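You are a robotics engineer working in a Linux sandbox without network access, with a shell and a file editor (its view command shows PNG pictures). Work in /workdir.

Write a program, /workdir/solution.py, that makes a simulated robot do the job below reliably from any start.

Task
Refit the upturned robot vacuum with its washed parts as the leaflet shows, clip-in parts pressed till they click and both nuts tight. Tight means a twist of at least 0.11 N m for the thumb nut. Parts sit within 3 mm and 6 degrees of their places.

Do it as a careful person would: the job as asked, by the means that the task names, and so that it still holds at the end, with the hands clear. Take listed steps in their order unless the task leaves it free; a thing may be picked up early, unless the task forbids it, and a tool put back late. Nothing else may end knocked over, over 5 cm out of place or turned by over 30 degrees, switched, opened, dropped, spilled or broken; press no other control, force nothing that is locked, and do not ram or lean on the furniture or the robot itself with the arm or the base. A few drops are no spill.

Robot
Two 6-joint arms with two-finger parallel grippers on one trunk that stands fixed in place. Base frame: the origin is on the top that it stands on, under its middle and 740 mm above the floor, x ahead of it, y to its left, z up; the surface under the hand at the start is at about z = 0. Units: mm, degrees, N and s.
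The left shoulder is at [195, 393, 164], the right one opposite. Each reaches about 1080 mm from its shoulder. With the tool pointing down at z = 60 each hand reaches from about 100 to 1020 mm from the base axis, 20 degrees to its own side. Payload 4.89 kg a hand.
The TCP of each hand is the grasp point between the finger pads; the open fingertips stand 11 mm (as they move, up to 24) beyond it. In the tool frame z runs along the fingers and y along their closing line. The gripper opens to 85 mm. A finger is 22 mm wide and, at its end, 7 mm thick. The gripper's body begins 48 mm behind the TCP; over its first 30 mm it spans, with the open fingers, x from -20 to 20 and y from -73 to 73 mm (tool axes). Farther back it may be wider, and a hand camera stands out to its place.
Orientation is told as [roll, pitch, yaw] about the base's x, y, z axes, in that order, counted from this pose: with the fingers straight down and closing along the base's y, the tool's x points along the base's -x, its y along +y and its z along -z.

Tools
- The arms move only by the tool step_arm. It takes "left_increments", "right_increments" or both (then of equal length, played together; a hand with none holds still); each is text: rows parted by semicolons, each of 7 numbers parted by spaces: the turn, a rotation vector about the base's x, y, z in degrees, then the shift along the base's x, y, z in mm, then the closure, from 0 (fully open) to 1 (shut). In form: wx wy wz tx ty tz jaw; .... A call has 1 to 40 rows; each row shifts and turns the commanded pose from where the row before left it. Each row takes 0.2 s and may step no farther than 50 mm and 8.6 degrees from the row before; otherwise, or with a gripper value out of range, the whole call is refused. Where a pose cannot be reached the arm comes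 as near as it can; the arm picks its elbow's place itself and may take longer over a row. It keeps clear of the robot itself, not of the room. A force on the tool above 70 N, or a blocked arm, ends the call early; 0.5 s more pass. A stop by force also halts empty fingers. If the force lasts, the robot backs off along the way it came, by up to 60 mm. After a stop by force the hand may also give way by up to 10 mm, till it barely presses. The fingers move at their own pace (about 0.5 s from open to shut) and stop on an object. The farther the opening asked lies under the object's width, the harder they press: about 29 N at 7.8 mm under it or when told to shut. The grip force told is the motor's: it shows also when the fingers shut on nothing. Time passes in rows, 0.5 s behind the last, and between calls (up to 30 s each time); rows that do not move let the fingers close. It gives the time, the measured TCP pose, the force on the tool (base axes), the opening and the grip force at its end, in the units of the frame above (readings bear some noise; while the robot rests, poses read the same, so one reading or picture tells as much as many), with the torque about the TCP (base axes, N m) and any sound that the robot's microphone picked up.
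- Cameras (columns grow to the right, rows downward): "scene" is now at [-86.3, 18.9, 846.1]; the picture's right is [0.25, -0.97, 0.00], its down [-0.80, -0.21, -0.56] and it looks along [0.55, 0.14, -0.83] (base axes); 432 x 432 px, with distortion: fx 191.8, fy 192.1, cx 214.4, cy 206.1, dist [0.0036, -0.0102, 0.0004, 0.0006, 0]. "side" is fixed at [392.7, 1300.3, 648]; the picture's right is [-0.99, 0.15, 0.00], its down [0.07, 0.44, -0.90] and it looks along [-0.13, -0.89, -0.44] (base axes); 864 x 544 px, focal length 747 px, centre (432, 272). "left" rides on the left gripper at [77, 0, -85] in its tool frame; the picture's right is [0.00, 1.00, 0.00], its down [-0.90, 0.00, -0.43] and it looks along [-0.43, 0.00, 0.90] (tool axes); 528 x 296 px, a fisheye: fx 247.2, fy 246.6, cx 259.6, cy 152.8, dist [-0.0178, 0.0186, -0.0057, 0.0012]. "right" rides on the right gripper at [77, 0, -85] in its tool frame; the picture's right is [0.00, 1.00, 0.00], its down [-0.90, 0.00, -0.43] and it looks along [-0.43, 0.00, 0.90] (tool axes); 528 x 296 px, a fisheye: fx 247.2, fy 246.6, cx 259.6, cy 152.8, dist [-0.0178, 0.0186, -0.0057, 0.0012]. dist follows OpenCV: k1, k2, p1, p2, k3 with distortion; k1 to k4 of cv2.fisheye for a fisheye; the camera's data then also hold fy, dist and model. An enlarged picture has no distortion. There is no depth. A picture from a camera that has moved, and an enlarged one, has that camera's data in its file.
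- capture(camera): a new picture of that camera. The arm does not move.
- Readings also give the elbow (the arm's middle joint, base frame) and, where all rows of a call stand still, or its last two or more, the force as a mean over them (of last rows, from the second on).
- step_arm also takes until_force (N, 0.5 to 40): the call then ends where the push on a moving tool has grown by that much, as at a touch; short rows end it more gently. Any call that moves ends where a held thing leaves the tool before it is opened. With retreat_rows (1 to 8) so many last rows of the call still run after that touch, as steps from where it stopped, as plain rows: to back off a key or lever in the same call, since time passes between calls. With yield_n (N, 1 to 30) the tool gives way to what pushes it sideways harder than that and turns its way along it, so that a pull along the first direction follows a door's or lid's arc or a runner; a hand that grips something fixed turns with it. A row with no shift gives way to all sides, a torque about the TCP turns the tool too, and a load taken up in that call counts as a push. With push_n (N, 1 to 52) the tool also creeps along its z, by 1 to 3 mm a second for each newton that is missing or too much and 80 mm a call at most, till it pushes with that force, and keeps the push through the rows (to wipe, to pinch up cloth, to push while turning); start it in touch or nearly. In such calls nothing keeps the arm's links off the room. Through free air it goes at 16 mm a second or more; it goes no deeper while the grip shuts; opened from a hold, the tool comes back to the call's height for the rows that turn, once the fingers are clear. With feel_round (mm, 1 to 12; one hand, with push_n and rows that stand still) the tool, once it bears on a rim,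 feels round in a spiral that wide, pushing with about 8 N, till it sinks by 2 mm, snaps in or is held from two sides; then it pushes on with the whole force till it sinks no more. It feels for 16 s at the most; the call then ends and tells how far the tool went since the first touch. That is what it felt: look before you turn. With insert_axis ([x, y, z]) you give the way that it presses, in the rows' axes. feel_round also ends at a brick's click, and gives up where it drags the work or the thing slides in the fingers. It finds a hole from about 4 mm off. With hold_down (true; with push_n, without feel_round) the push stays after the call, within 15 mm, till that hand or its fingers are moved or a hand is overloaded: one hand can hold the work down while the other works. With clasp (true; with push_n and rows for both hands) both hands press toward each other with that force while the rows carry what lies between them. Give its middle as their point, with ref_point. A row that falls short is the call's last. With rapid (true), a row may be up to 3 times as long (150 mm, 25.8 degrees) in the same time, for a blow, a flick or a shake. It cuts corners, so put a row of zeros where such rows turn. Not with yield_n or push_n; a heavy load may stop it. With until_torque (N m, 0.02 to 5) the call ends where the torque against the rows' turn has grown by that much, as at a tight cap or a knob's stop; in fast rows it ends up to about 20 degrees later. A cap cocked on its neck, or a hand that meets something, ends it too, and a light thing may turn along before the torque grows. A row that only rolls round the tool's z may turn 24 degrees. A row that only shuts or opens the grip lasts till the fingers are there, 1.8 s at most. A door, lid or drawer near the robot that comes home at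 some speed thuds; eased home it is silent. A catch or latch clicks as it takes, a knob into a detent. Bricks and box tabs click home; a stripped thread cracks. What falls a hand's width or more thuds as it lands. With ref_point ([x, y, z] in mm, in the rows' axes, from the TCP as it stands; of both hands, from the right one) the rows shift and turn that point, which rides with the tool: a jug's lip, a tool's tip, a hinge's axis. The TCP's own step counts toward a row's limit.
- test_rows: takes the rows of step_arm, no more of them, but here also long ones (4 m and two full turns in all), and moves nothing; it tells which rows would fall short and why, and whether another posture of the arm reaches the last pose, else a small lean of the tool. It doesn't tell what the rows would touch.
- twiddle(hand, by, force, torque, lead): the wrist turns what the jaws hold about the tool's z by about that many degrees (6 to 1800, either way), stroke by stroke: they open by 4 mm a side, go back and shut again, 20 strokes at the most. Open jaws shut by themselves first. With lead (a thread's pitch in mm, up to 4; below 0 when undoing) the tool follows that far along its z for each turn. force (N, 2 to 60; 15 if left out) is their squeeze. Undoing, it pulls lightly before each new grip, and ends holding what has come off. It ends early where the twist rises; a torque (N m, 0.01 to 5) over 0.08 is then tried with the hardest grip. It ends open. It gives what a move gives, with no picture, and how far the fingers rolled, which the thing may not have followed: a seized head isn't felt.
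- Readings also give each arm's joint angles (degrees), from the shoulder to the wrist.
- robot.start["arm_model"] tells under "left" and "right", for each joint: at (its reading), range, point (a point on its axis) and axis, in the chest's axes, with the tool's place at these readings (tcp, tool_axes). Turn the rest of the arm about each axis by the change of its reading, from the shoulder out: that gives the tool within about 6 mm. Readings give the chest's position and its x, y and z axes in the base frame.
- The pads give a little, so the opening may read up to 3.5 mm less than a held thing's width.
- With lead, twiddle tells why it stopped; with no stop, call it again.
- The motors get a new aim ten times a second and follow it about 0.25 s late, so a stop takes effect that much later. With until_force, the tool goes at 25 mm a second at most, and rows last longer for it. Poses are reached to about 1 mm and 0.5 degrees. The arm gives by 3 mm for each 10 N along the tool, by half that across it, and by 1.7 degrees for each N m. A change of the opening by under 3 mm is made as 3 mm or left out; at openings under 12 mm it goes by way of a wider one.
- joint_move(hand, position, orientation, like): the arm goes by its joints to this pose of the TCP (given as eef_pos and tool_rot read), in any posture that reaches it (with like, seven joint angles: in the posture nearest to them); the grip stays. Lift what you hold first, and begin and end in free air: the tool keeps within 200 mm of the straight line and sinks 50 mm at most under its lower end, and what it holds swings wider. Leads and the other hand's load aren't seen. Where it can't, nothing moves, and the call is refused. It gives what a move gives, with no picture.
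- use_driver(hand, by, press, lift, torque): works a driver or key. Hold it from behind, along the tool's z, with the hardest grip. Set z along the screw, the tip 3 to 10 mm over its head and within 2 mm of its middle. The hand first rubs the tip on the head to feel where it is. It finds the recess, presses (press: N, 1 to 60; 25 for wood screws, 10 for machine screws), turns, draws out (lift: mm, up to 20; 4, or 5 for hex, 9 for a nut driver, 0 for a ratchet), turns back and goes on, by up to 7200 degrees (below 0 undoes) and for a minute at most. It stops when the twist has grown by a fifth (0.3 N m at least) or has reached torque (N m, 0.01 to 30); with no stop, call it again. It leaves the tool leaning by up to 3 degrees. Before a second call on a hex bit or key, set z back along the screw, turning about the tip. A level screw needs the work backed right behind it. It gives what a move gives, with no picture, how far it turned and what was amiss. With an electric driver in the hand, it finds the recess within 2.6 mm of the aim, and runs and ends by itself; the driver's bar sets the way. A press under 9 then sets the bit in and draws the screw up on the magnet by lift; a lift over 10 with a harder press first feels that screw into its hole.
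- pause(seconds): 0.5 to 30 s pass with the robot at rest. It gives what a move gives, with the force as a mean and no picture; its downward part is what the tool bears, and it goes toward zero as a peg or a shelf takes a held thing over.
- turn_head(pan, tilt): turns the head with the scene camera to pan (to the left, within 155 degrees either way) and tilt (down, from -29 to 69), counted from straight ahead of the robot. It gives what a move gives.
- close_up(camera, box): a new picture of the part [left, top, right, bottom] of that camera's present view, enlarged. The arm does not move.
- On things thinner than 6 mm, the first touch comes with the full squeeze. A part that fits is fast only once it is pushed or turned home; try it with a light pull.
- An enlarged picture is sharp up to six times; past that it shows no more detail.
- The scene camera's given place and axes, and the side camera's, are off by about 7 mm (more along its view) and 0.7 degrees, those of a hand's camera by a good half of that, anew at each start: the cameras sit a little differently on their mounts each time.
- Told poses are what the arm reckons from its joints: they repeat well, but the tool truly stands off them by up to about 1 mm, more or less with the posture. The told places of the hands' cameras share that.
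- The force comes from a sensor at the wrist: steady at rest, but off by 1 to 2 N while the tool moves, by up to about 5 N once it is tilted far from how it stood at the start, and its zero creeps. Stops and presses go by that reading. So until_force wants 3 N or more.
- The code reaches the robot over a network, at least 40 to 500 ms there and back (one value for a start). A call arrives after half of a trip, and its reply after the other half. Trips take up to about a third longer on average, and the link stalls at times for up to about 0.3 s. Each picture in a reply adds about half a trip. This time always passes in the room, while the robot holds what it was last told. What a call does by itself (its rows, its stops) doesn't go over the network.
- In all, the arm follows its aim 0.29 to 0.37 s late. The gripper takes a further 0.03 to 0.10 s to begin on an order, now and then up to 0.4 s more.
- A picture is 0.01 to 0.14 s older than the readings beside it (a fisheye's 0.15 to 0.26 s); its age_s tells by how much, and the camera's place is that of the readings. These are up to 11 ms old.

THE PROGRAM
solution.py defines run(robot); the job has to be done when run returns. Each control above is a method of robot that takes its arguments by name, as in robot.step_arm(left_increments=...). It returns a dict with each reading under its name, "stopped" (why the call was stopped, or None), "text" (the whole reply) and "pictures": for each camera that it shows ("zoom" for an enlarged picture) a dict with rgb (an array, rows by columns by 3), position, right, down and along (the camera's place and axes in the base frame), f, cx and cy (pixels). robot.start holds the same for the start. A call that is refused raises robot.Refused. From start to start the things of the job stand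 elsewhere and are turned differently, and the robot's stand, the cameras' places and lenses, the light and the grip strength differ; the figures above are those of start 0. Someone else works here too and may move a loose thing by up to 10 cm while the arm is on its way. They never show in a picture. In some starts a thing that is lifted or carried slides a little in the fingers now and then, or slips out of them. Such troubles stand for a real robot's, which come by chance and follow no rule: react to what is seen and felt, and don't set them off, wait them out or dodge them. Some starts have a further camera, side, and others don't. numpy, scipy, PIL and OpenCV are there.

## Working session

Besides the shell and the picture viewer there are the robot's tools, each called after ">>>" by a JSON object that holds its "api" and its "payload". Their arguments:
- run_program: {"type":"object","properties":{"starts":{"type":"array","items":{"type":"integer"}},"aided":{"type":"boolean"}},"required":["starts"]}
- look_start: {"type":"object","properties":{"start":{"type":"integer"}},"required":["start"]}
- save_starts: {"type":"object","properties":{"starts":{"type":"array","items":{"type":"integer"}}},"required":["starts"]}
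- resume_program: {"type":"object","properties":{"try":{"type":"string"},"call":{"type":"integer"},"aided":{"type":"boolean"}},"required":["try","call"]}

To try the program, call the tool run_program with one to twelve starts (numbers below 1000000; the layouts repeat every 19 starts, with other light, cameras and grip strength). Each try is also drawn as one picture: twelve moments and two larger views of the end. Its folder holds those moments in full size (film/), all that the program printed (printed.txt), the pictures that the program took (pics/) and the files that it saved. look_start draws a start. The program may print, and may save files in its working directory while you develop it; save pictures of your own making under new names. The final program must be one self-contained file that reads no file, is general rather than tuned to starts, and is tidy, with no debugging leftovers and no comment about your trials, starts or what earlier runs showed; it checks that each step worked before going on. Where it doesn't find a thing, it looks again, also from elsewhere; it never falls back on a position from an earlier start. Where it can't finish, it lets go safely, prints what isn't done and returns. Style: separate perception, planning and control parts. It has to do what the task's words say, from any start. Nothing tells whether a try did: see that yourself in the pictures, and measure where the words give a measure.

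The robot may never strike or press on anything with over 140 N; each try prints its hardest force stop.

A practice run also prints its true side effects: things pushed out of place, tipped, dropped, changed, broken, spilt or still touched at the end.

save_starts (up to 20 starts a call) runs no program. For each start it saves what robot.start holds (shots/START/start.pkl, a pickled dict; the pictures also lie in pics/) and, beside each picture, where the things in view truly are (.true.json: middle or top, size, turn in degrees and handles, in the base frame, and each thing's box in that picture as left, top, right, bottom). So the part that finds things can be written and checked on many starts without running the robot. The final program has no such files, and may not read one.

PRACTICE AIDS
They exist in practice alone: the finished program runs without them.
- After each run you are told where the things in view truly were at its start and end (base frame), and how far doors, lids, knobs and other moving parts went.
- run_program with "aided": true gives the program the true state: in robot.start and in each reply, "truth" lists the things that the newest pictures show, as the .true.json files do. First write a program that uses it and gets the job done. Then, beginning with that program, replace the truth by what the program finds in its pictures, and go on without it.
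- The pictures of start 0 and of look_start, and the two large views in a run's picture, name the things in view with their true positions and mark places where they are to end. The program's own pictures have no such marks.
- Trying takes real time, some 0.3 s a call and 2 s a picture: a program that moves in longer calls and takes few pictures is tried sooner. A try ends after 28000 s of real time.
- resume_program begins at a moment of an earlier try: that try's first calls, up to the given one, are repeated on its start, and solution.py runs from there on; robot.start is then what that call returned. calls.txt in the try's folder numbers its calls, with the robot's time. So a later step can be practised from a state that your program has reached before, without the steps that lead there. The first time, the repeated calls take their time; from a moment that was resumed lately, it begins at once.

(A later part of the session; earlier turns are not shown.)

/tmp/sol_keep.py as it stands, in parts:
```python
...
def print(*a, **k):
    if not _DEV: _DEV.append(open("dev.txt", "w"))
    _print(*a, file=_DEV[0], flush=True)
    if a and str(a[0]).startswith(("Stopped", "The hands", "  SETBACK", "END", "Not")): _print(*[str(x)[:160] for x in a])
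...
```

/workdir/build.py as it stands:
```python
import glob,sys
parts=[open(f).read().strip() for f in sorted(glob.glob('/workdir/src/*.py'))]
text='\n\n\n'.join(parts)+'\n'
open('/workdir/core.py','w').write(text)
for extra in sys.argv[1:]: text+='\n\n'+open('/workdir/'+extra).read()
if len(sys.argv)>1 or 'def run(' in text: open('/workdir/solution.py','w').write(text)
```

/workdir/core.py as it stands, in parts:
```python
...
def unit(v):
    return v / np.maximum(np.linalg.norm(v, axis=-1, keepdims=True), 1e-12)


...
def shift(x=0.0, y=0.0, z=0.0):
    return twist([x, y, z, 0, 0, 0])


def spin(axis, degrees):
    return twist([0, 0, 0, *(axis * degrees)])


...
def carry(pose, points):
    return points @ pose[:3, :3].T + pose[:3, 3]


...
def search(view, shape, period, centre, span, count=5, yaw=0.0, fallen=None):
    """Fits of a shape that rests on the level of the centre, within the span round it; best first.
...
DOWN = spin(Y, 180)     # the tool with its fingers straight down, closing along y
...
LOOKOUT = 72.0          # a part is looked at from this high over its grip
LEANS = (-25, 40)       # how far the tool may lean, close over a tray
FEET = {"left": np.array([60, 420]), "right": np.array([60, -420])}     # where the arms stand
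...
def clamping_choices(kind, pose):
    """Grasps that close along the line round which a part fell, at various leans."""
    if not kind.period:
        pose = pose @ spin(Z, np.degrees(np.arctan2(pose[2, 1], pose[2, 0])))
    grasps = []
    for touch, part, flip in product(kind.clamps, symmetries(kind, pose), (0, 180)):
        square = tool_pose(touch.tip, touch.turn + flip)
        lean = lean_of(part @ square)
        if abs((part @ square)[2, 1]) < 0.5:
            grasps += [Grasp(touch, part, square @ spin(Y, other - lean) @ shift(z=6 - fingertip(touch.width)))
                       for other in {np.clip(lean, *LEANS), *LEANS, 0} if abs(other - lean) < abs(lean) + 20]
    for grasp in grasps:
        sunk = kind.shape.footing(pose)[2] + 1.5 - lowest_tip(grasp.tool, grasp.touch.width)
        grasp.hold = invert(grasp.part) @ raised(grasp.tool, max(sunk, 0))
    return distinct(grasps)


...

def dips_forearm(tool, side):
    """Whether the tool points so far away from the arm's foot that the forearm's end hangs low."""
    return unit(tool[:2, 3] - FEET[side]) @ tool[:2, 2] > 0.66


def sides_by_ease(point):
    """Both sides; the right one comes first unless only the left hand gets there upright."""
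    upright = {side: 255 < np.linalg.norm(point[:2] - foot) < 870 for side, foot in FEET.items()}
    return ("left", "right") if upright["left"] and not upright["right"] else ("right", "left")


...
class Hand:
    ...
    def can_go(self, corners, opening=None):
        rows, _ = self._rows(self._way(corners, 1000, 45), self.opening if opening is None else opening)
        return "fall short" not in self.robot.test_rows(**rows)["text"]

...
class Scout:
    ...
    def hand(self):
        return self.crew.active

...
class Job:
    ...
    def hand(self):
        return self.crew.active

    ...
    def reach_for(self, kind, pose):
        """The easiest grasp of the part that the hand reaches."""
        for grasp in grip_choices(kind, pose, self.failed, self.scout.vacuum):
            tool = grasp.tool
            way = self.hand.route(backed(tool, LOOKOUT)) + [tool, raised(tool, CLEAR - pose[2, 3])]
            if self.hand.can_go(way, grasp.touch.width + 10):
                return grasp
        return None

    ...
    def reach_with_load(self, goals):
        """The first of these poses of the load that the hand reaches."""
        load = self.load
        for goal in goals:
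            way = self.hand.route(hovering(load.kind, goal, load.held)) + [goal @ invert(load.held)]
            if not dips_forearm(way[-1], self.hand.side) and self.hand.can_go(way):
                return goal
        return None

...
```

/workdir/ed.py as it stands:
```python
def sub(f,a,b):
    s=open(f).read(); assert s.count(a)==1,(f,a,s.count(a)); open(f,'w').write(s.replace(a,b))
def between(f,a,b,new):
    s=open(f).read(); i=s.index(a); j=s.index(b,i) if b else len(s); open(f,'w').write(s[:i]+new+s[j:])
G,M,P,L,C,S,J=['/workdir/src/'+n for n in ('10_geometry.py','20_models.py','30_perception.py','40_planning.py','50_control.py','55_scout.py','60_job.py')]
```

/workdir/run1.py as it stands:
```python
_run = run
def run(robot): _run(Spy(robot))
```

View /workdir/m.png

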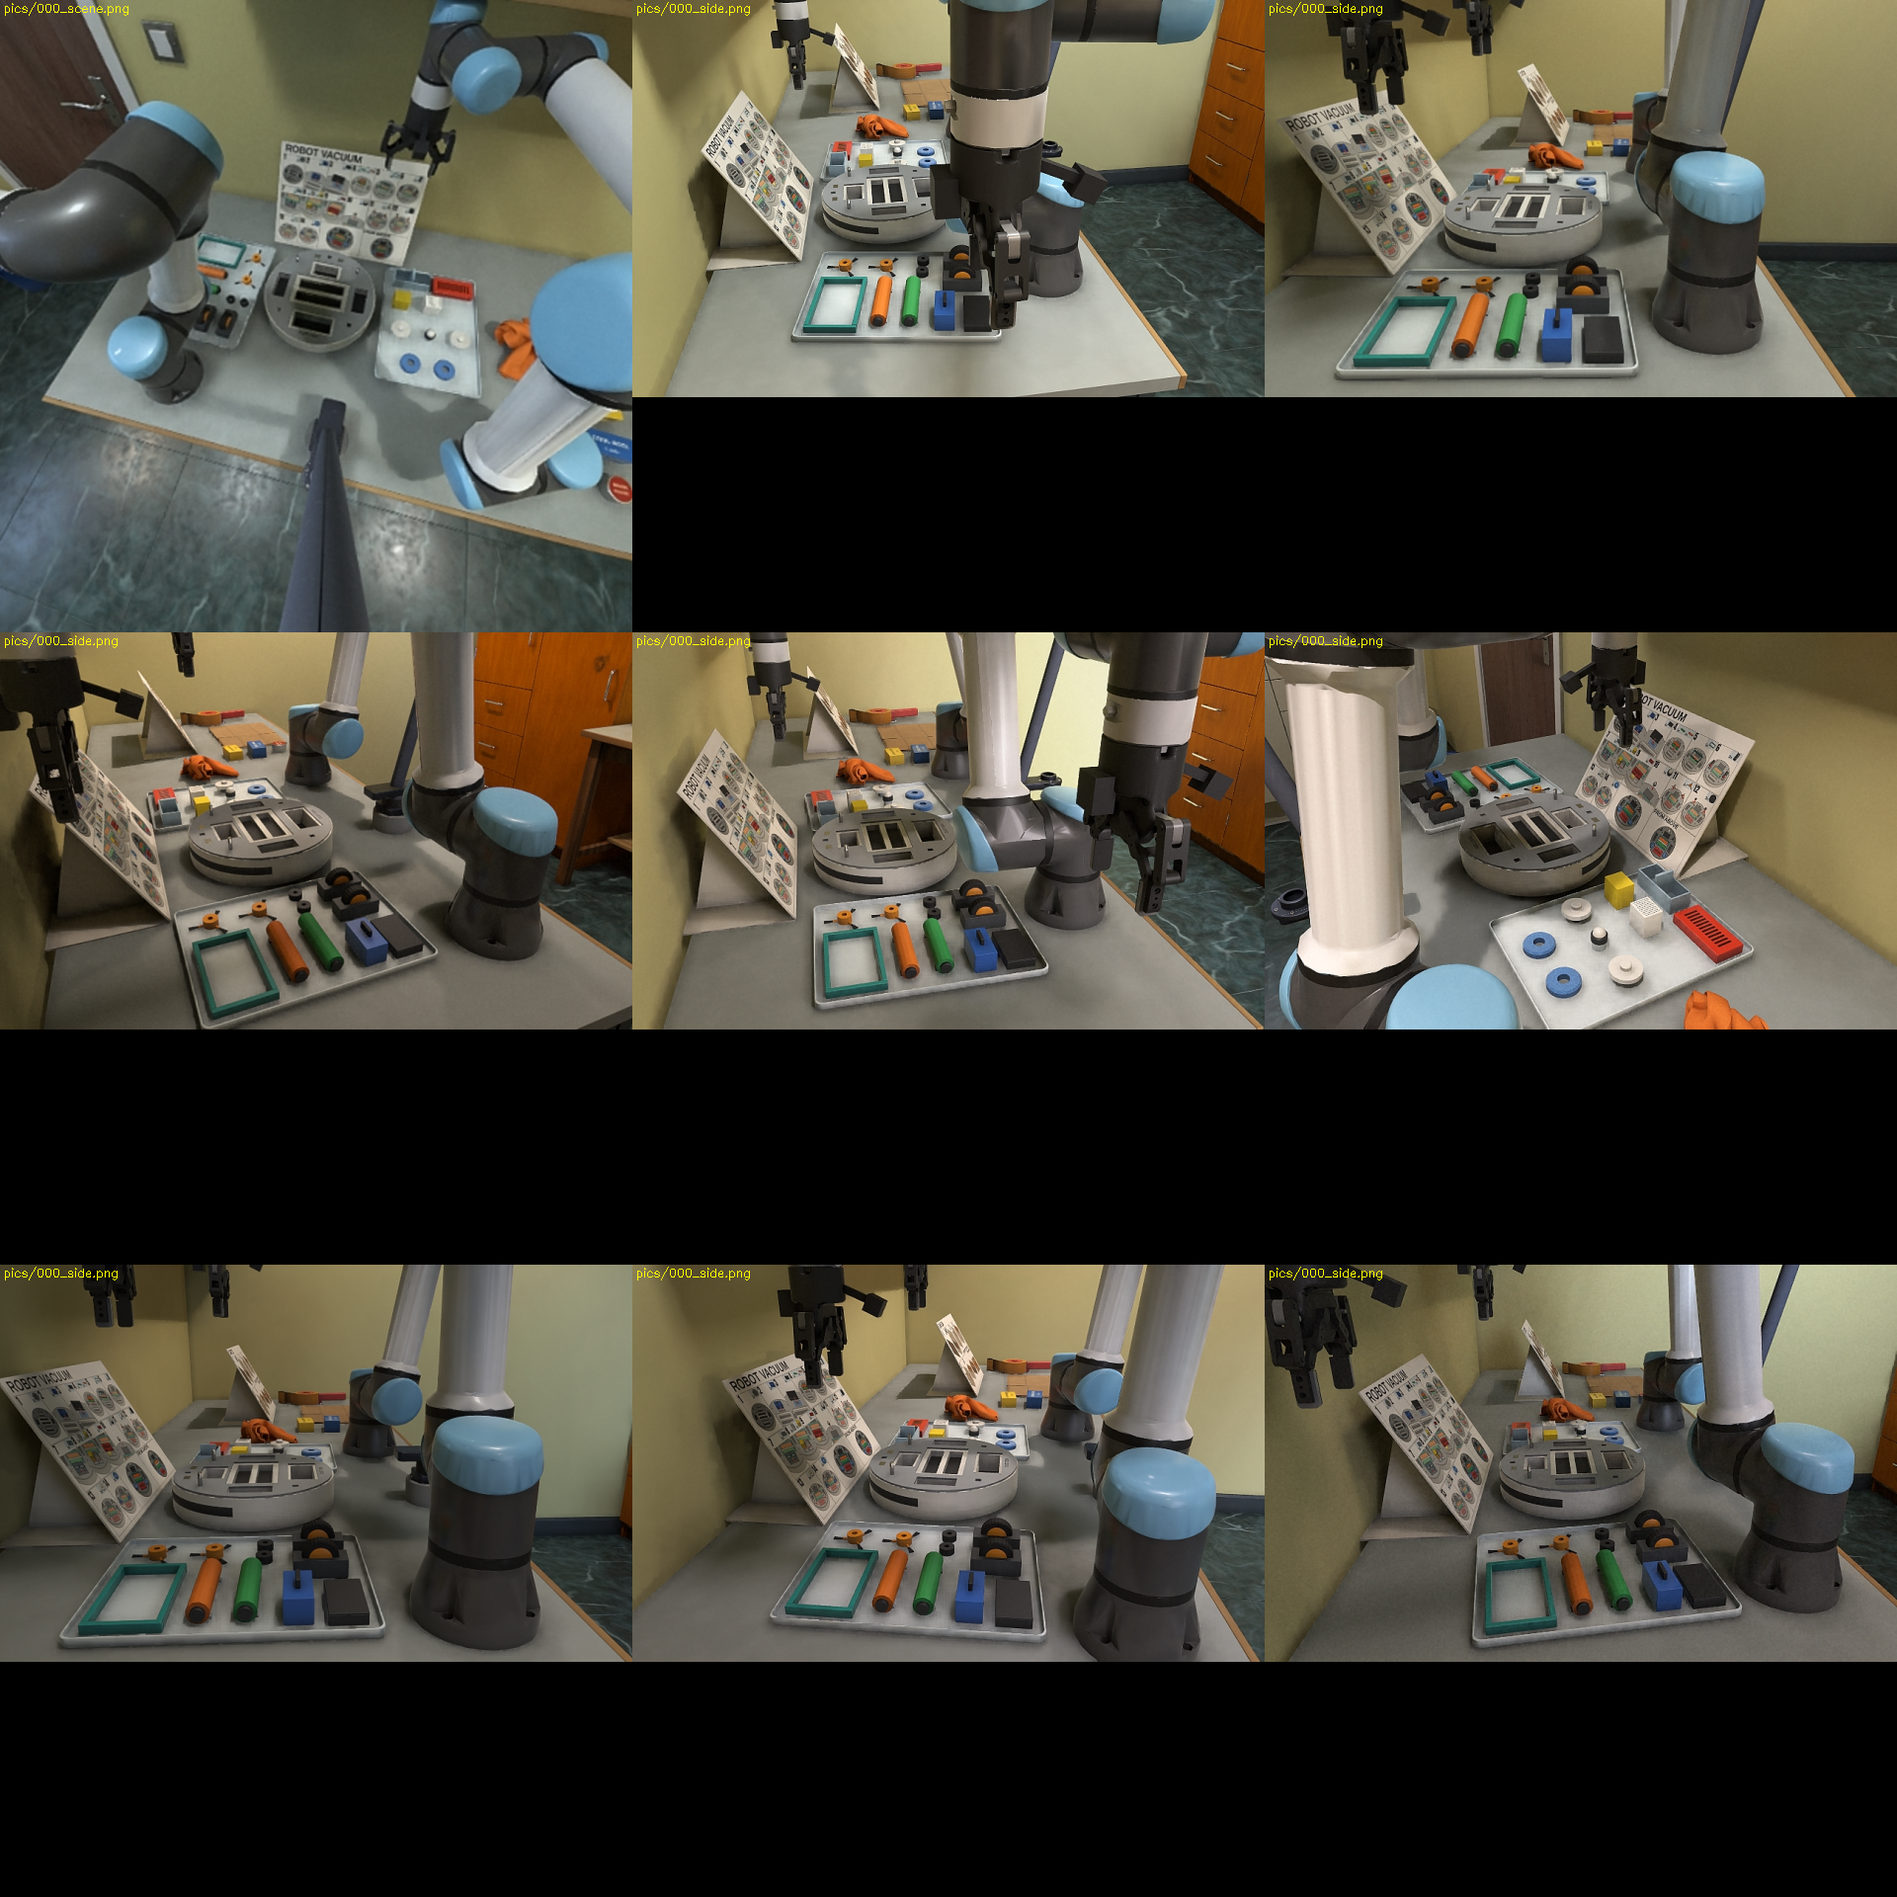

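```bash
cd /workdir && python3 - <<'E'
import glob,re,numpy as np
from core import *
rows=[]
for f in sorted(glob.glob('/workdir/runs/02[89]*/log.txt')+glob.glob('/workdir/runs/03[01]*/log.txt')):
    t=open(f).read(); worst=None
    d=open(f.replace('log.txt','dev.txt')).read()
    vac=[float(x) for x in re.search(r'vacuum \[(.*?)\] strays',d).group(1).split()]
    for m in re.finditer(r'#(\d+) step_arm.*\n.*?(left|right)_eef_pos: (\[.*?\]) \| \w+_tool_rot: (\[.*?\])',t):
        p=eval(m.group(3)); r,pi,y=eval(m.group(4))
        tool=shift(*p)@spin(Z,y)@spin(Y,pi)@spin(X,r)@DOWN
        w=carry(tool,-242*Z); out=unit(tool[:2,3]-FEET[m.group(2)])@tool[:2,2]
        k=w[0]-vac[0]-0.6*w[2]
        if worst is None or k>worst[0]: worst=(round(k),m.group(1),p,(r,pi,y),w.round(),round(out,2))
    print(f[14:-8],vac[:2],worst, max([0]+[int(x) for x in re.findall(r'arm so far: (\d+) N',t)]))
E
grep -A25 "== castor" runs/028_start3/dev.txt | cut -c1-150 | tail -28
```

```text
028_start1 [360.0, 100.3] (75, '538', [447.7, -113.2, 95.7], (-0.3, 40.2, 4.2), array([ 603., -100.,  281.]), np.float64(-0.54)) 0
028_start12 [359.9, 99.4] (103, '131', [539.0, -148.4, 170.5], (1.6, 36.3, 1.7), array([ 682., -151.,  365.]), np.float64(-0.51)) 80
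028_start3 [359.9, 0.5] (-2, '506', [340.3, -303.9, 34.7], (-6.3, 41.8, -35.1), array([ 487., -374.,  214.]), np.float64(-0.45)) 0
028_start7 [360.7, 99.8] (181, '570', [366.8, -317.6, 33.2], (0.4, 74.7, -3.9), array([ 600., -335.,   97.]), np.float64(-0.89)) 56
029_start38 [360.1, 100.3] (-46, '286', [477.2, -301.3, 29.8], (0.1, -0.1, 86.7), array([ 478., -302.,  272.]), np.float64(-0.0)) 0
029_start39 [359.5, 100.0] (-18, '401', [503.6, -280.4, 28.9], (-0.2, 0.0, -89.5), array([ 504., -280.,  271.]), np.float64(-0.0)) 0
029_start40 [359.8, 150.2] (1, '236', [500.4, -131.4, 33.0], (-0.1, 30.2, 87.0), array([506., -10., 242.]), np.float64(-0.3)) 0
029_start41 [360.1, -0.3] (-28, '284', [493.9, -388.0, 30.2], (-0.3, 0.2, -86.8), array([ 495., -389.,  272.]), np.float64(-0.01)) 0
029_start42 [309.3, 48.9] (-25, '317', [446.7, -338.5, 29.7], (-0.1, 0.0, -86.7), array([ 447., -338.,  272.]), np.float64(-0.0)) 0
029_start43 [359.9, 99.8] (-24, '339', [498.5, -277.2, 28.7], (0.0, 0.1, -88.1), array([ 499., -278.,  271.]), np.float64(0.0)) 0
029_start44 [359.4, 0.3] (-42, '304', [480.5, -384.3, 29.7], (-0.1, -0.1, 88.9), array([ 480., -385.,  272.]), np.float64(0.0)) 0
029_start45 [359.4, 100.1] (-23, '286', [498.4, -292.6, 28.7], (0.0, 0.0, 90.4), array([ 498., -293.,  271.]), np.float64(0.0)) 0
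029_start46 [359.5, -0.2] (-36, '275', [486.6, -383.8, 28.9], (0.1, 0.0, -88.3), array([ 486., -384.,  271.]), np.float64(0.0)) 0
029_start47 [360.6, -0.2] (-48, '291', [475.4, -411.4, 30.1], (0.1, -0.1, 85.3), array([ 476., -412.,  272.]), np.float64(-0.0)) 0
029_start48 [334.3, 1.8] (9, '293', [505.3, -374.7, 29.3], (-0.1, 0.0, -89.8), array([ 506., -375.,  271.]), np.float64(-0.0)) 0
029_start49 [359.9, 150.1] (-39, '299', [484.9, -225.8, 29.3], (0.4, -0.1, -86.1), array([ 483., -225.,  271.]), np.float64(0.01)) 0
030_start40 [359.7, 150.2] (-28, '277', [494.2, -254.9, 28.7], (0.0, 0.0, 87.7), array([ 494., -255.,  271.]), np.float64(0.0)) 0
030_start50 [360.3, 99.6] (-17, '400', [505.1, -275.9, 29.4], (0.2, -0.1, 89.9), array([ 506., -276.,  271.]), np.float64(-0.0)) 0
030_start51 [351.1, 2.7] (-33, '284', [480.8, -404.8, 29.3], (0.1, 0.1, 88.9), array([ 481., -404.,  271.]), np.float64(-0.0)) 0
030_start52 [359.9, 0.2] (-26, '203', [495.2, -258.0, 140.3], (0.2, 15.1, 0.3), array([ 558., -259.,  374.]), np.float64(-0.24)) 0
030_start53 [359.9, 50.0] (-34, '299', [489.0, -347.0, 29.2], (0.0, 0.1, -88.2), array([ 489., -347.,  271.]), np.float64(0.0)) 0
030_start54 [358.9, 0.0] (-33, '287', [489.7, -391.7, 29.7], (-0.2, 0.2, 88.9), array([ 489., -391.,  272.]), np.float64(0.0)) 0
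030_start55 [354.8, -3.0] (-37, '284', [480.6, -379.6, 28.5], (0.1, -0.1, -90.6), array([ 480., -379.,  270.]), np.float64(0.0)) 0
030_start56 [305.9, 149.1] (-25, '359', [442.6, -254.5, 28.9], (0.1, -0.1, 88.4), array([ 443., -255.,  271.]), np.float64(-0.0)) 0
030_start57 [360.0, 100.4] (-44, '286', [477.6, -300.4, 29.4], (0.2, -0.2, 86.4), array([ 478., -301.,  271.]), np.float64(-0.0)) 0
030_start58 [360.2, 100.6] (-19, '292', [504.8, -279.9, 29.4], (0.2, 0.0, -89.2), array([ 504., -280.,  271.]), np.float64(0.0)) 0
030_start59 [359.7, 149.7] (-28, '277', [494.4, -254.3, 29.9], (0.0, 0.1, 87.4), array([ 494., -254.,  272.]), np.float64(-0.0)) 0
030_start60 [360.3, 0.2] (-27, '290', [494.9, -388.1, 29.3], (-0.2, 0.3, -86.9), array([ 496., -389.,  271.]), np.float64(-0.0)) 0
031_start61 [310.4, 50.3] (-24, '303', [449.1, -337.6, 29.1], (0.1, -0.3, -86.3), array([ 449., -336.,  271.]), np.float64(0.0)) 0
031_start62 [359.9, 100.4] (-24, '300', [498.8, -277.4, 29.1], (0.0, -0.1, -87.6), array([ 499., -277.,  271.]), np.float64(-0.0)) 0
031_start63 [359.9, 0.0] (-42, '316', [480.1, -385.6, 28.9], (0.2, -0.2, 89.0), array([ 481., -386.,  271.]), np.float64(-0.0)) 0
031_start64 [360.1, 100.2] (-25, '301', [498.1, -292.8, 29.2], (0.1, -0.2, -89.4), array([ 498., -292.,  271.]), np.float64(0.0)) 0
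031_start65 [360.2, 0.1] (-32, '208', [490.3, -256.9, 140.7], (0.0, 14.9, 1.5), array([ 553., -255.,  375.]), np.float64(-0.24)) 0
031_start66 [360.1, -0.2] (-47, '302', [475.0, -411.2, 28.8], (0.2, -0.4, 85.5), array([ 476., -413.,  271.]), np.float64(-0.0)) 0
031_start67 [333.8, 1.8] (8, '274', [505.2, -375.2, 29.3], (0.2, -0.2, -89.6), array([ 504., -374.,  271.]), np.float64(0.0)) 0
031_start68 [360.0, 149.6] (-39, '284', [484.5, -225.9, 30.0], (0.1, 0.1, -86.1), array([ 484., -226.,  272.]), np.float64(0.0)) 0
031_start69 [360.2, 99.7] (-19, '335', [505.2, -274.8, 29.4], (-0.2, -0.1, 90.4), array([ 504., -275.,  271.]), np.float64(0.0)) 0
031_start75 [305.1, 149.9] (-26, '322', [442.3, -254.3, 30.0], (0.0, -0.2, 88.4), array([ 442., -255.,  272.]), np.float64(0.0)) 0
031_start77 [359.7, 100.6] (-19, '368', [504.3, -280.8, 29.4], (0.2, 0.5, -90.1), array([ 503., -283.,  271.]), np.float64(0.01)) 0
031_start88 [360.1, 100.6] (-24, '300', [505.2, -274.6, 41.6], (0.2, -0.1, 89.7), array([ 506., -275.,  284.]), np.float64(-0.0)) 0
  RECOVER [ 329.3 -341.4  140.7 -178.7] t=363.9
  [43] trouble [0. 0. 0. 0.] tilt 0.0 s0.00 n0 c1.00
== castor (127, 0, 49.6) #191 t=368
  [44] spot castor [ 398.2 -387.2   18.   -53.9] tilt 93.8 s0.88 n41 c0.56
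  [45] spot castor [ 395.7 -387.3   16.1  124.3] tilt 87.9 s0.94 n39 c0.50
  grip by right yaw 125 lean 34 #199
  [46] gripped castor [ 395.9 -387.    17.3  115.5] tilt 89.0 s0.95 n27 c0.34
   width 27.6 grip 29.6 vs expected [ 0.46 -0.4  -0.94  0.16  0.7  -0.22]
  PUT BACK
  [47] held castor [ 396.2 -387.    36.5  115.8] tilt 89.0 s0.99 n28 c0.30
   slide [ 0.15 -0.14  0.11  0.   -0.   -0.01] width 27.6 
    feel 3.5 True #207 [-55.4  32.4  26.3 -23.   72.9 129. ] [1.8, -0.4, -0.3] 27.6
    feel 3.5 True #211 [-55.3  22.1  26.5  57.3  17.9 -31.9] [1.2, 0.9, 0.7] 27.6
  [48] put back [0. 0. 0. 0.] tilt 0.0 s0.00 n0 c1.00
  [49] held castor [505.6   0.2 108.9   0.3] tilt 2.8 s1.00 n33 c0.51
   slide [3.14 0.27 0.04 0.01 2.67 0.  ] width 27.6 SLID
  [50] anchor [360.2   0.4   0.2  -0. ] tilt 0.0 s0.97 n180 c0.80
  lower -> True
    feel 6 True #228 [13.9  0.1 28.8 -0.3 57.2  0.2] [0.6, 0.4, 1.6] 0.0
  HEARD #229 snap
    feel 38 True #229 [13.8 -0.2 27.5 -0.3 57.2  0.2] [0.5, -0.1, 2.1] 0.0
  pushed to -0.2
== mop disc (-79, -97, 48.75) #231 t=466
  [-] rough mop disc nothing
  survey left ((array([55.,  0.,  0.]), 370),) #231
  [52] rough mop disc [510.  222.7   4.2   0. ] tilt 0.0 s0.43 n37 c0.48
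  survey right ((array([55.,  0.,  0.]), 370),) #236
  [53] rough mop disc [ 317.3 -251.5    3.8    0. ] tilt 0.0 s0.83 n69 c0.73
```

```bash
cd /workdir && python3 - <<'E'
from ed import *
between(L,'def dips_forearm','def sides_by_ease','''def has_room(tool, side, vacuum):
    """Whether the wrist keeps off the leaflet that leans behind the vacuum, and the forearm off the bench.

    The forearm's end hangs low when the tool points away from the arm's foot.
    """
    ahead, _, height = carry(tool, -WRIST * Z) - vacuum[:3, 3]
    return ahead < 60 + 0.6 * height and unit(tool[:2, 3] - FEET[side]) @ tool[:2, 2] < 0.66


''')
sub(L,"LEANS = (-25, 40) ","WRIST = 242.0           # this far behind the TCP\nLEANS = (-25, 40) ")
sub(J,"            if not dips_forearm(way[-1], self.hand.side) and self.hand.can_go(way):","            if has_room(way[-1], self.hand.side, self.scout.vacuum) and self.hand.can_go(way):")
sub(J,"            if self.hand.can_go(way, grasp.touch.width + 10):","            if has_room(tool, self.hand.side, self.scout.vacuum) and self.hand.can_go(way, grasp.touch.width + 10):")
E
python3 build.py dev.py hooks.py resume.py
```

```text
(no output)
```

>>> {"api": "resume_program", "payload": {"try": "031_start62", "call": 445}}

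```text
start 62: the program ran to its end; ended at 1422 s after 126 calls; force stops 0; side effects: none; picture: runs/038_start62/film.png
truly, at the start (base frame, mm): robot vacuum middle [360.0, 100.0, 46.0], turned -90.0 degrees; battery pack middle [263.0, 495.0, 28.0], turned -91.0 degrees; orange roller middle [379.0, 457.0, 18.0], turned -91.0 degrees; green roller middle [324.0, 458.0, 18.0], turned -91.0 degrees; side brush middle [474.0, 330.0, 11.0], turned -91.0 degrees; side brush middle [389.0, 332.0, 11.0], turned -91.0 degrees; dust cup middle [494.0, -152.0, 31.0], turned -88.0 degrees; foam filter middle [413.0, -130.0, 29.0], turned -88.0 degrees; pleated filter middle [416.0, -215.0, 29.0], turned -88.0 degrees; mop pad middle [237.0, -177.0, 10.0], turned -88.0 degrees; mop pad middle [241.0, -267.0, 10.0], turned -88.0 degrees; battery cover middle [205.0, 491.0, 12.0], turned -91.0 degrees; drive module middle [228.0, 401.0, 30.0], turned -91.0 degrees; drive module middle [226.0, 335.0, 30.0], turned -91.0 degrees; castor middle [326.0, -219.0, 24.0], turned -88.0 degrees; roller guard middle [462.0, 455.0, 11.0], turned -91.0 degrees
truly, at the end (base frame, mm): robot vacuum middle [360.0, 100.0, 46.0], turned -90.0 degrees; orange roller middle [381.0, 100.0, 63.0], turned -90.0 degrees; green roller middle [339.0, 101.0, 63.0], turned -90.0 degrees; side brush middle [457.0, 188.0, 73.0], turned -90.0 degrees; side brush middle [456.0, 11.0, 73.0], turned -90.0 degrees; mop pad middle [237.0, -177.0, 10.0], turned -88.0 degrees; mop pad middle [241.0, -267.0, 10.0], turned -88.0 degrees; battery cover middle [438.0, 99.0, 70.0], turned -90.0 degrees; drive module middle [359.0, -12.0, 66.0], turned -90.0 degrees; drive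 module middle [360.0, 212.0, 66.0], turned -90.0 degrees; castor middle [487.0, 99.0, 70.0], turned -88.0 degrees; roller guard middle [360.0, 100.0, 69.0], turned -90.0 degrees; thumb nut middle [448.0, 10.0, 87.0], turned -98.0 degrees; thumb nut middle [449.0, 188.0, 87.0], turned -165.0 degrees; filter lid middle [266.0, 100.0, 72.0], turned -90.0 degrees; mop disc middle [323.0, -139.0, 21.0], turned -88.0 degrees
  SETBACK in tighten #32: the thumb nut is upside down and slides along its stud
END fitted 16 t=1417
```

```bash
cd /workdir && cut -c1-150 runs/038_start62/dev.txt | sed -n 16,70p; grep -o "arm so far: [0-9]* N" runs/038_start62/log.txt | sort | uniq -c; cat run_drop2.py
```

```text
    feel 6 True #32 [ 0.4  0.2 -0.2 -0.   0.3  0.3] [-0.7, 0.1, -0.1] 24.0
  lower -> True
  SETBACK in tighten #32: the thumb nut is upside down and slides along its stud
  RECOVER [449.8 188.7 106.9 179.9] t=1078.9
  [7] trouble [0. 0. 0. 0.] tilt 0.0 s0.00 n0 c1.00
  PUT BACK
  [8] held thumb nut [449.3 188.8 124.   -0.1] tilt 179.7 s0.95 n20 c0.70
   slide [-0.02  0.05 -0.01 -0.   -0.    0.  ] width 24.0 
    feel 3.5 True #38 [ -44.5 -318.3  -74.6    0.1  -25.     0.3] [0.2, 0.1, 0.3] 23.2
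  [9] put back [0. 0. 0. 0.] tilt 0.0 s0.00 n0 c1.00
== thumb nut (89, 89, 80.5) #42 t=1099
  [10] spot thumb nut [ 412.  -129.7    3.9    0. ] tilt 0.0 s0.90 n50 c0.59
  [11] spot thumb nut [ 412.8 -130.     4.    -0. ] tilt 0.0 s0.93 n50 c0.53
  grip by right yaw 0 lean 0 #49
  [12] gripped thumb nut [ 412.7 -129.3   16.    -0.1] tilt 179.9 s0.97 n20 c0.53
   width 23.2 grip 27.0 vs expected [ 0.14  0.17 -0.01  0.07  0.08 -0.  ]
  PUT BACK
  [13] held thumb nut [ 413.1 -129.3   36.3   -0.1] tilt 179.9 s0.94 n20 c0.46
   slide [ 0.12 -0.13  0.11 -0.    0.   -0.  ] width 23.2 
    feel 3.5 True #57 [  0.3 -16.2  -3.1  46.6  46.7 -80.9] [0.9, -1.0, 1.6] 23.2
  [14] put back [0. 0. 0. 0.] tilt 0.0 s0.00 n0 c1.00
  [15] spot thumb nut [ 413.2 -122.     4.     0. ] tilt 0.0 s0.94 n52 c0.47
  [16] spot thumb nut [ 413.  -120.5    4.1    0. ] tilt 0.0 s0.94 n52 c0.70
  grip by right yaw 90 lean 25 #69
  [17] gripped thumb nut [ 412.7 -120.6   15.9   90. ] tilt 179.9 s0.98 n21 c0.76
   width 23.2 grip 27.6 vs expected [ 0.19  0.27  0.17 -0.1   0.05  0.05]
  PUT BACK
  [18] held thumb nut [ 412.5 -120.4   36.1   90. ] tilt 179.8 s1.00 n21 c0.74
   slide [-0.18 -0.23 -0.13  0.01 -0.01 -0.01] width 23.2 
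    feel 3.5 True #77 [  -0.6  -22.1   -6.2   -0.1  121.4 -132.7] [0.8, -1.0, 2.4] 23.2
  [19] put back [0. 0. 0. 0.] tilt 0.0 s0.00 n0 c1.00
  [20] spot thumb nut [ 412.5 -136.9   15.7   90.7] tilt 89.1 s0.97 n33 c0.84
  grip by right yaw 90 lean 34 #85
  [21] gripped thumb nut [ 412.8 -136.8   16.1   81.9] tilt 89.4 s1.00 n17 c0.50
   width 23.2 grip 27.0 vs expected [ 0.06 -0.08 -0.33 -0.04  0.16  0.05]
  PUT BACK
  [22] held thumb nut [ 412.9 -136.9   36.5   80.8] tilt 89.4 s1.00 n17 c0.48
   slide [-0.09  0.01 -0.07 -0.    0.03  0.02] width 23.2 
    feel 3.5 True #93 [ -4.9 -11.9   2.7  46.2 -45.8 -81.5] [0.0, 1.1, 0.3] 23.2
  [23] put back [0. 0. 0. 0.] tilt 0.0 s0.00 n0 c1.00
  [24] spot thumb nut [ 409.4 -129.6    3.9    0. ] tilt 0.0 s0.92 n50 c0.56
  grip by right yaw -0 lean 0 #101
  [25] gripped thumb nut [ 409.1 -130.     3.9  179.9] tilt 0.1 s0.93 n28 c0.23
   width 23.2 grip 27.9 vs expected [ 0.32 -0.22  0.03 -0.    0.    0.  ]
  [26] held thumb nut [469.8 188.5 131.8 179.9] tilt 0.1 s0.96 n29 c0.47
   slide [-0.3   0.1  -0.21  0.    0.01 -0.  ] width 23.2 
  [27] anchor [359.6 100.    0.3  -0.4] tilt 0.0 s0.93 n304 c0.80
    feel 6 True #113 [-0.5  0.1  7.1 -0.1 -0.1  0.3] [-1.2, -0.1, 0.1] 23.2
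  lower -> True
    twiddle None #114 [ -0.7   0.1   3.7   0.1   0.8 -99.9] [-1.0, 0.1, -0.7] 35.2
    twiddle None #115 [ -1.   -0.2   0.6   0.9   0.4 -99.5] [-1.2, 0.3, -0.2] 35.2
  STOPPED #116 the twist at the wrist rose to the torque asked for
    twiddle the twist at the wrist rose to the torque asked for #116 [-0.7 -0.2 -0.9  0.5 -0.4 39.6] [-1.1, 0.4, 0.1] 35.2
    feel 6 True #121 [-0.6  0.3 10.6  0.1  0.1  0.3] [-1.0, 0.4, 0.4] 10.4
  pushed to -0.0
_rng = [None]; _dropped = []
_line_up = Job.line_up
def _dropping(s, seat):
    hand = s.hand
    if seat + (s.load.kind.name,) not in _dropped and s.load.kind in DROP:
        _dropped.append(seat + (s.load.kind.name,))
        rng = _rng[0]; a = rng.uniform(0, 360); t = rng.uniform(*TILT)
        kind = s.load.kind
        if kind.clamps and kind.period:
            ax = (hand.pose @ s.load.held @ spin(Z, kind.clamps[0].turn))[:3, 1]; a = np.degrees(np.arctan2(ax[1], ax[0])) + rng.uniform(-15, 15) + 180 * rng.integers(2)
        for k in (1, -1, 0):
            goal = stepped(hand.aim, np.r_[0, 0, 55, k * t * np.cos(np.radians(a)), k * t * np.sin(np.radians(a)), 0])
            goal = shift(*((hand.aim @ s.load.held)[:2, 3] - (goal @ s.load.held)[:2, 3]), 0) @ goal
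            if hand.can_go([goal]): break
        hand.go(raised(hand.aim, 45), goal)
        print("  INJECT", kind.name, "tilt %.0f" % (k * t), "#%d" % SPY[0].count)
        hand.opening = hand.width + 14
        hand.play([hand.aim] * 3 + [raised(hand.aim, 20)])
    return _line_up(s, seat)
Job.line_up = _dropping
DROP = [PLEATED, FOAM, CASTOR, DISC]; TILT = (15, 40)
LEAFLET = [(k, s) for k, s in LEAFLET if k in (CUP, PLEATED, FOAM, LID, CASTOR, DISC)]
def run(robot):
    spy = Spy(robot); job = Job(spy); _rng[0] = np.random.default_rng(int(abs(robot.start["right_eef_pos"][0]) * 10))
    job.persist(job.begin)
    global ATTEMPTS; ATTEMPTS = 4
    for kind, seat in LEAFLET:
        try: job.persist(job.fit, kind, seat)
        except Setback as e:
            print("Not fitted", kind.name, e)
            try: job.persist(job.withdraw)
            except Setback: pass
            job.turn_to_next()
    job.persist(job.withdraw)
```

```bash
cd /workdir && python3 - <<'E'
from ed import *
sub(L,"if abs(other - lean) < abs(lean) + 20]","if abs(other - lean) < abs(lean) + 26]")
E
python3 build.py dev.py hooks.py run1.py && awk 'length>120' core.py | head; python3 -m pyflakes core.py 2>&1 | head; rm -rf src_v7; cp -r src src_v7
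```

```text
python3.13: No module named pyflakes
```

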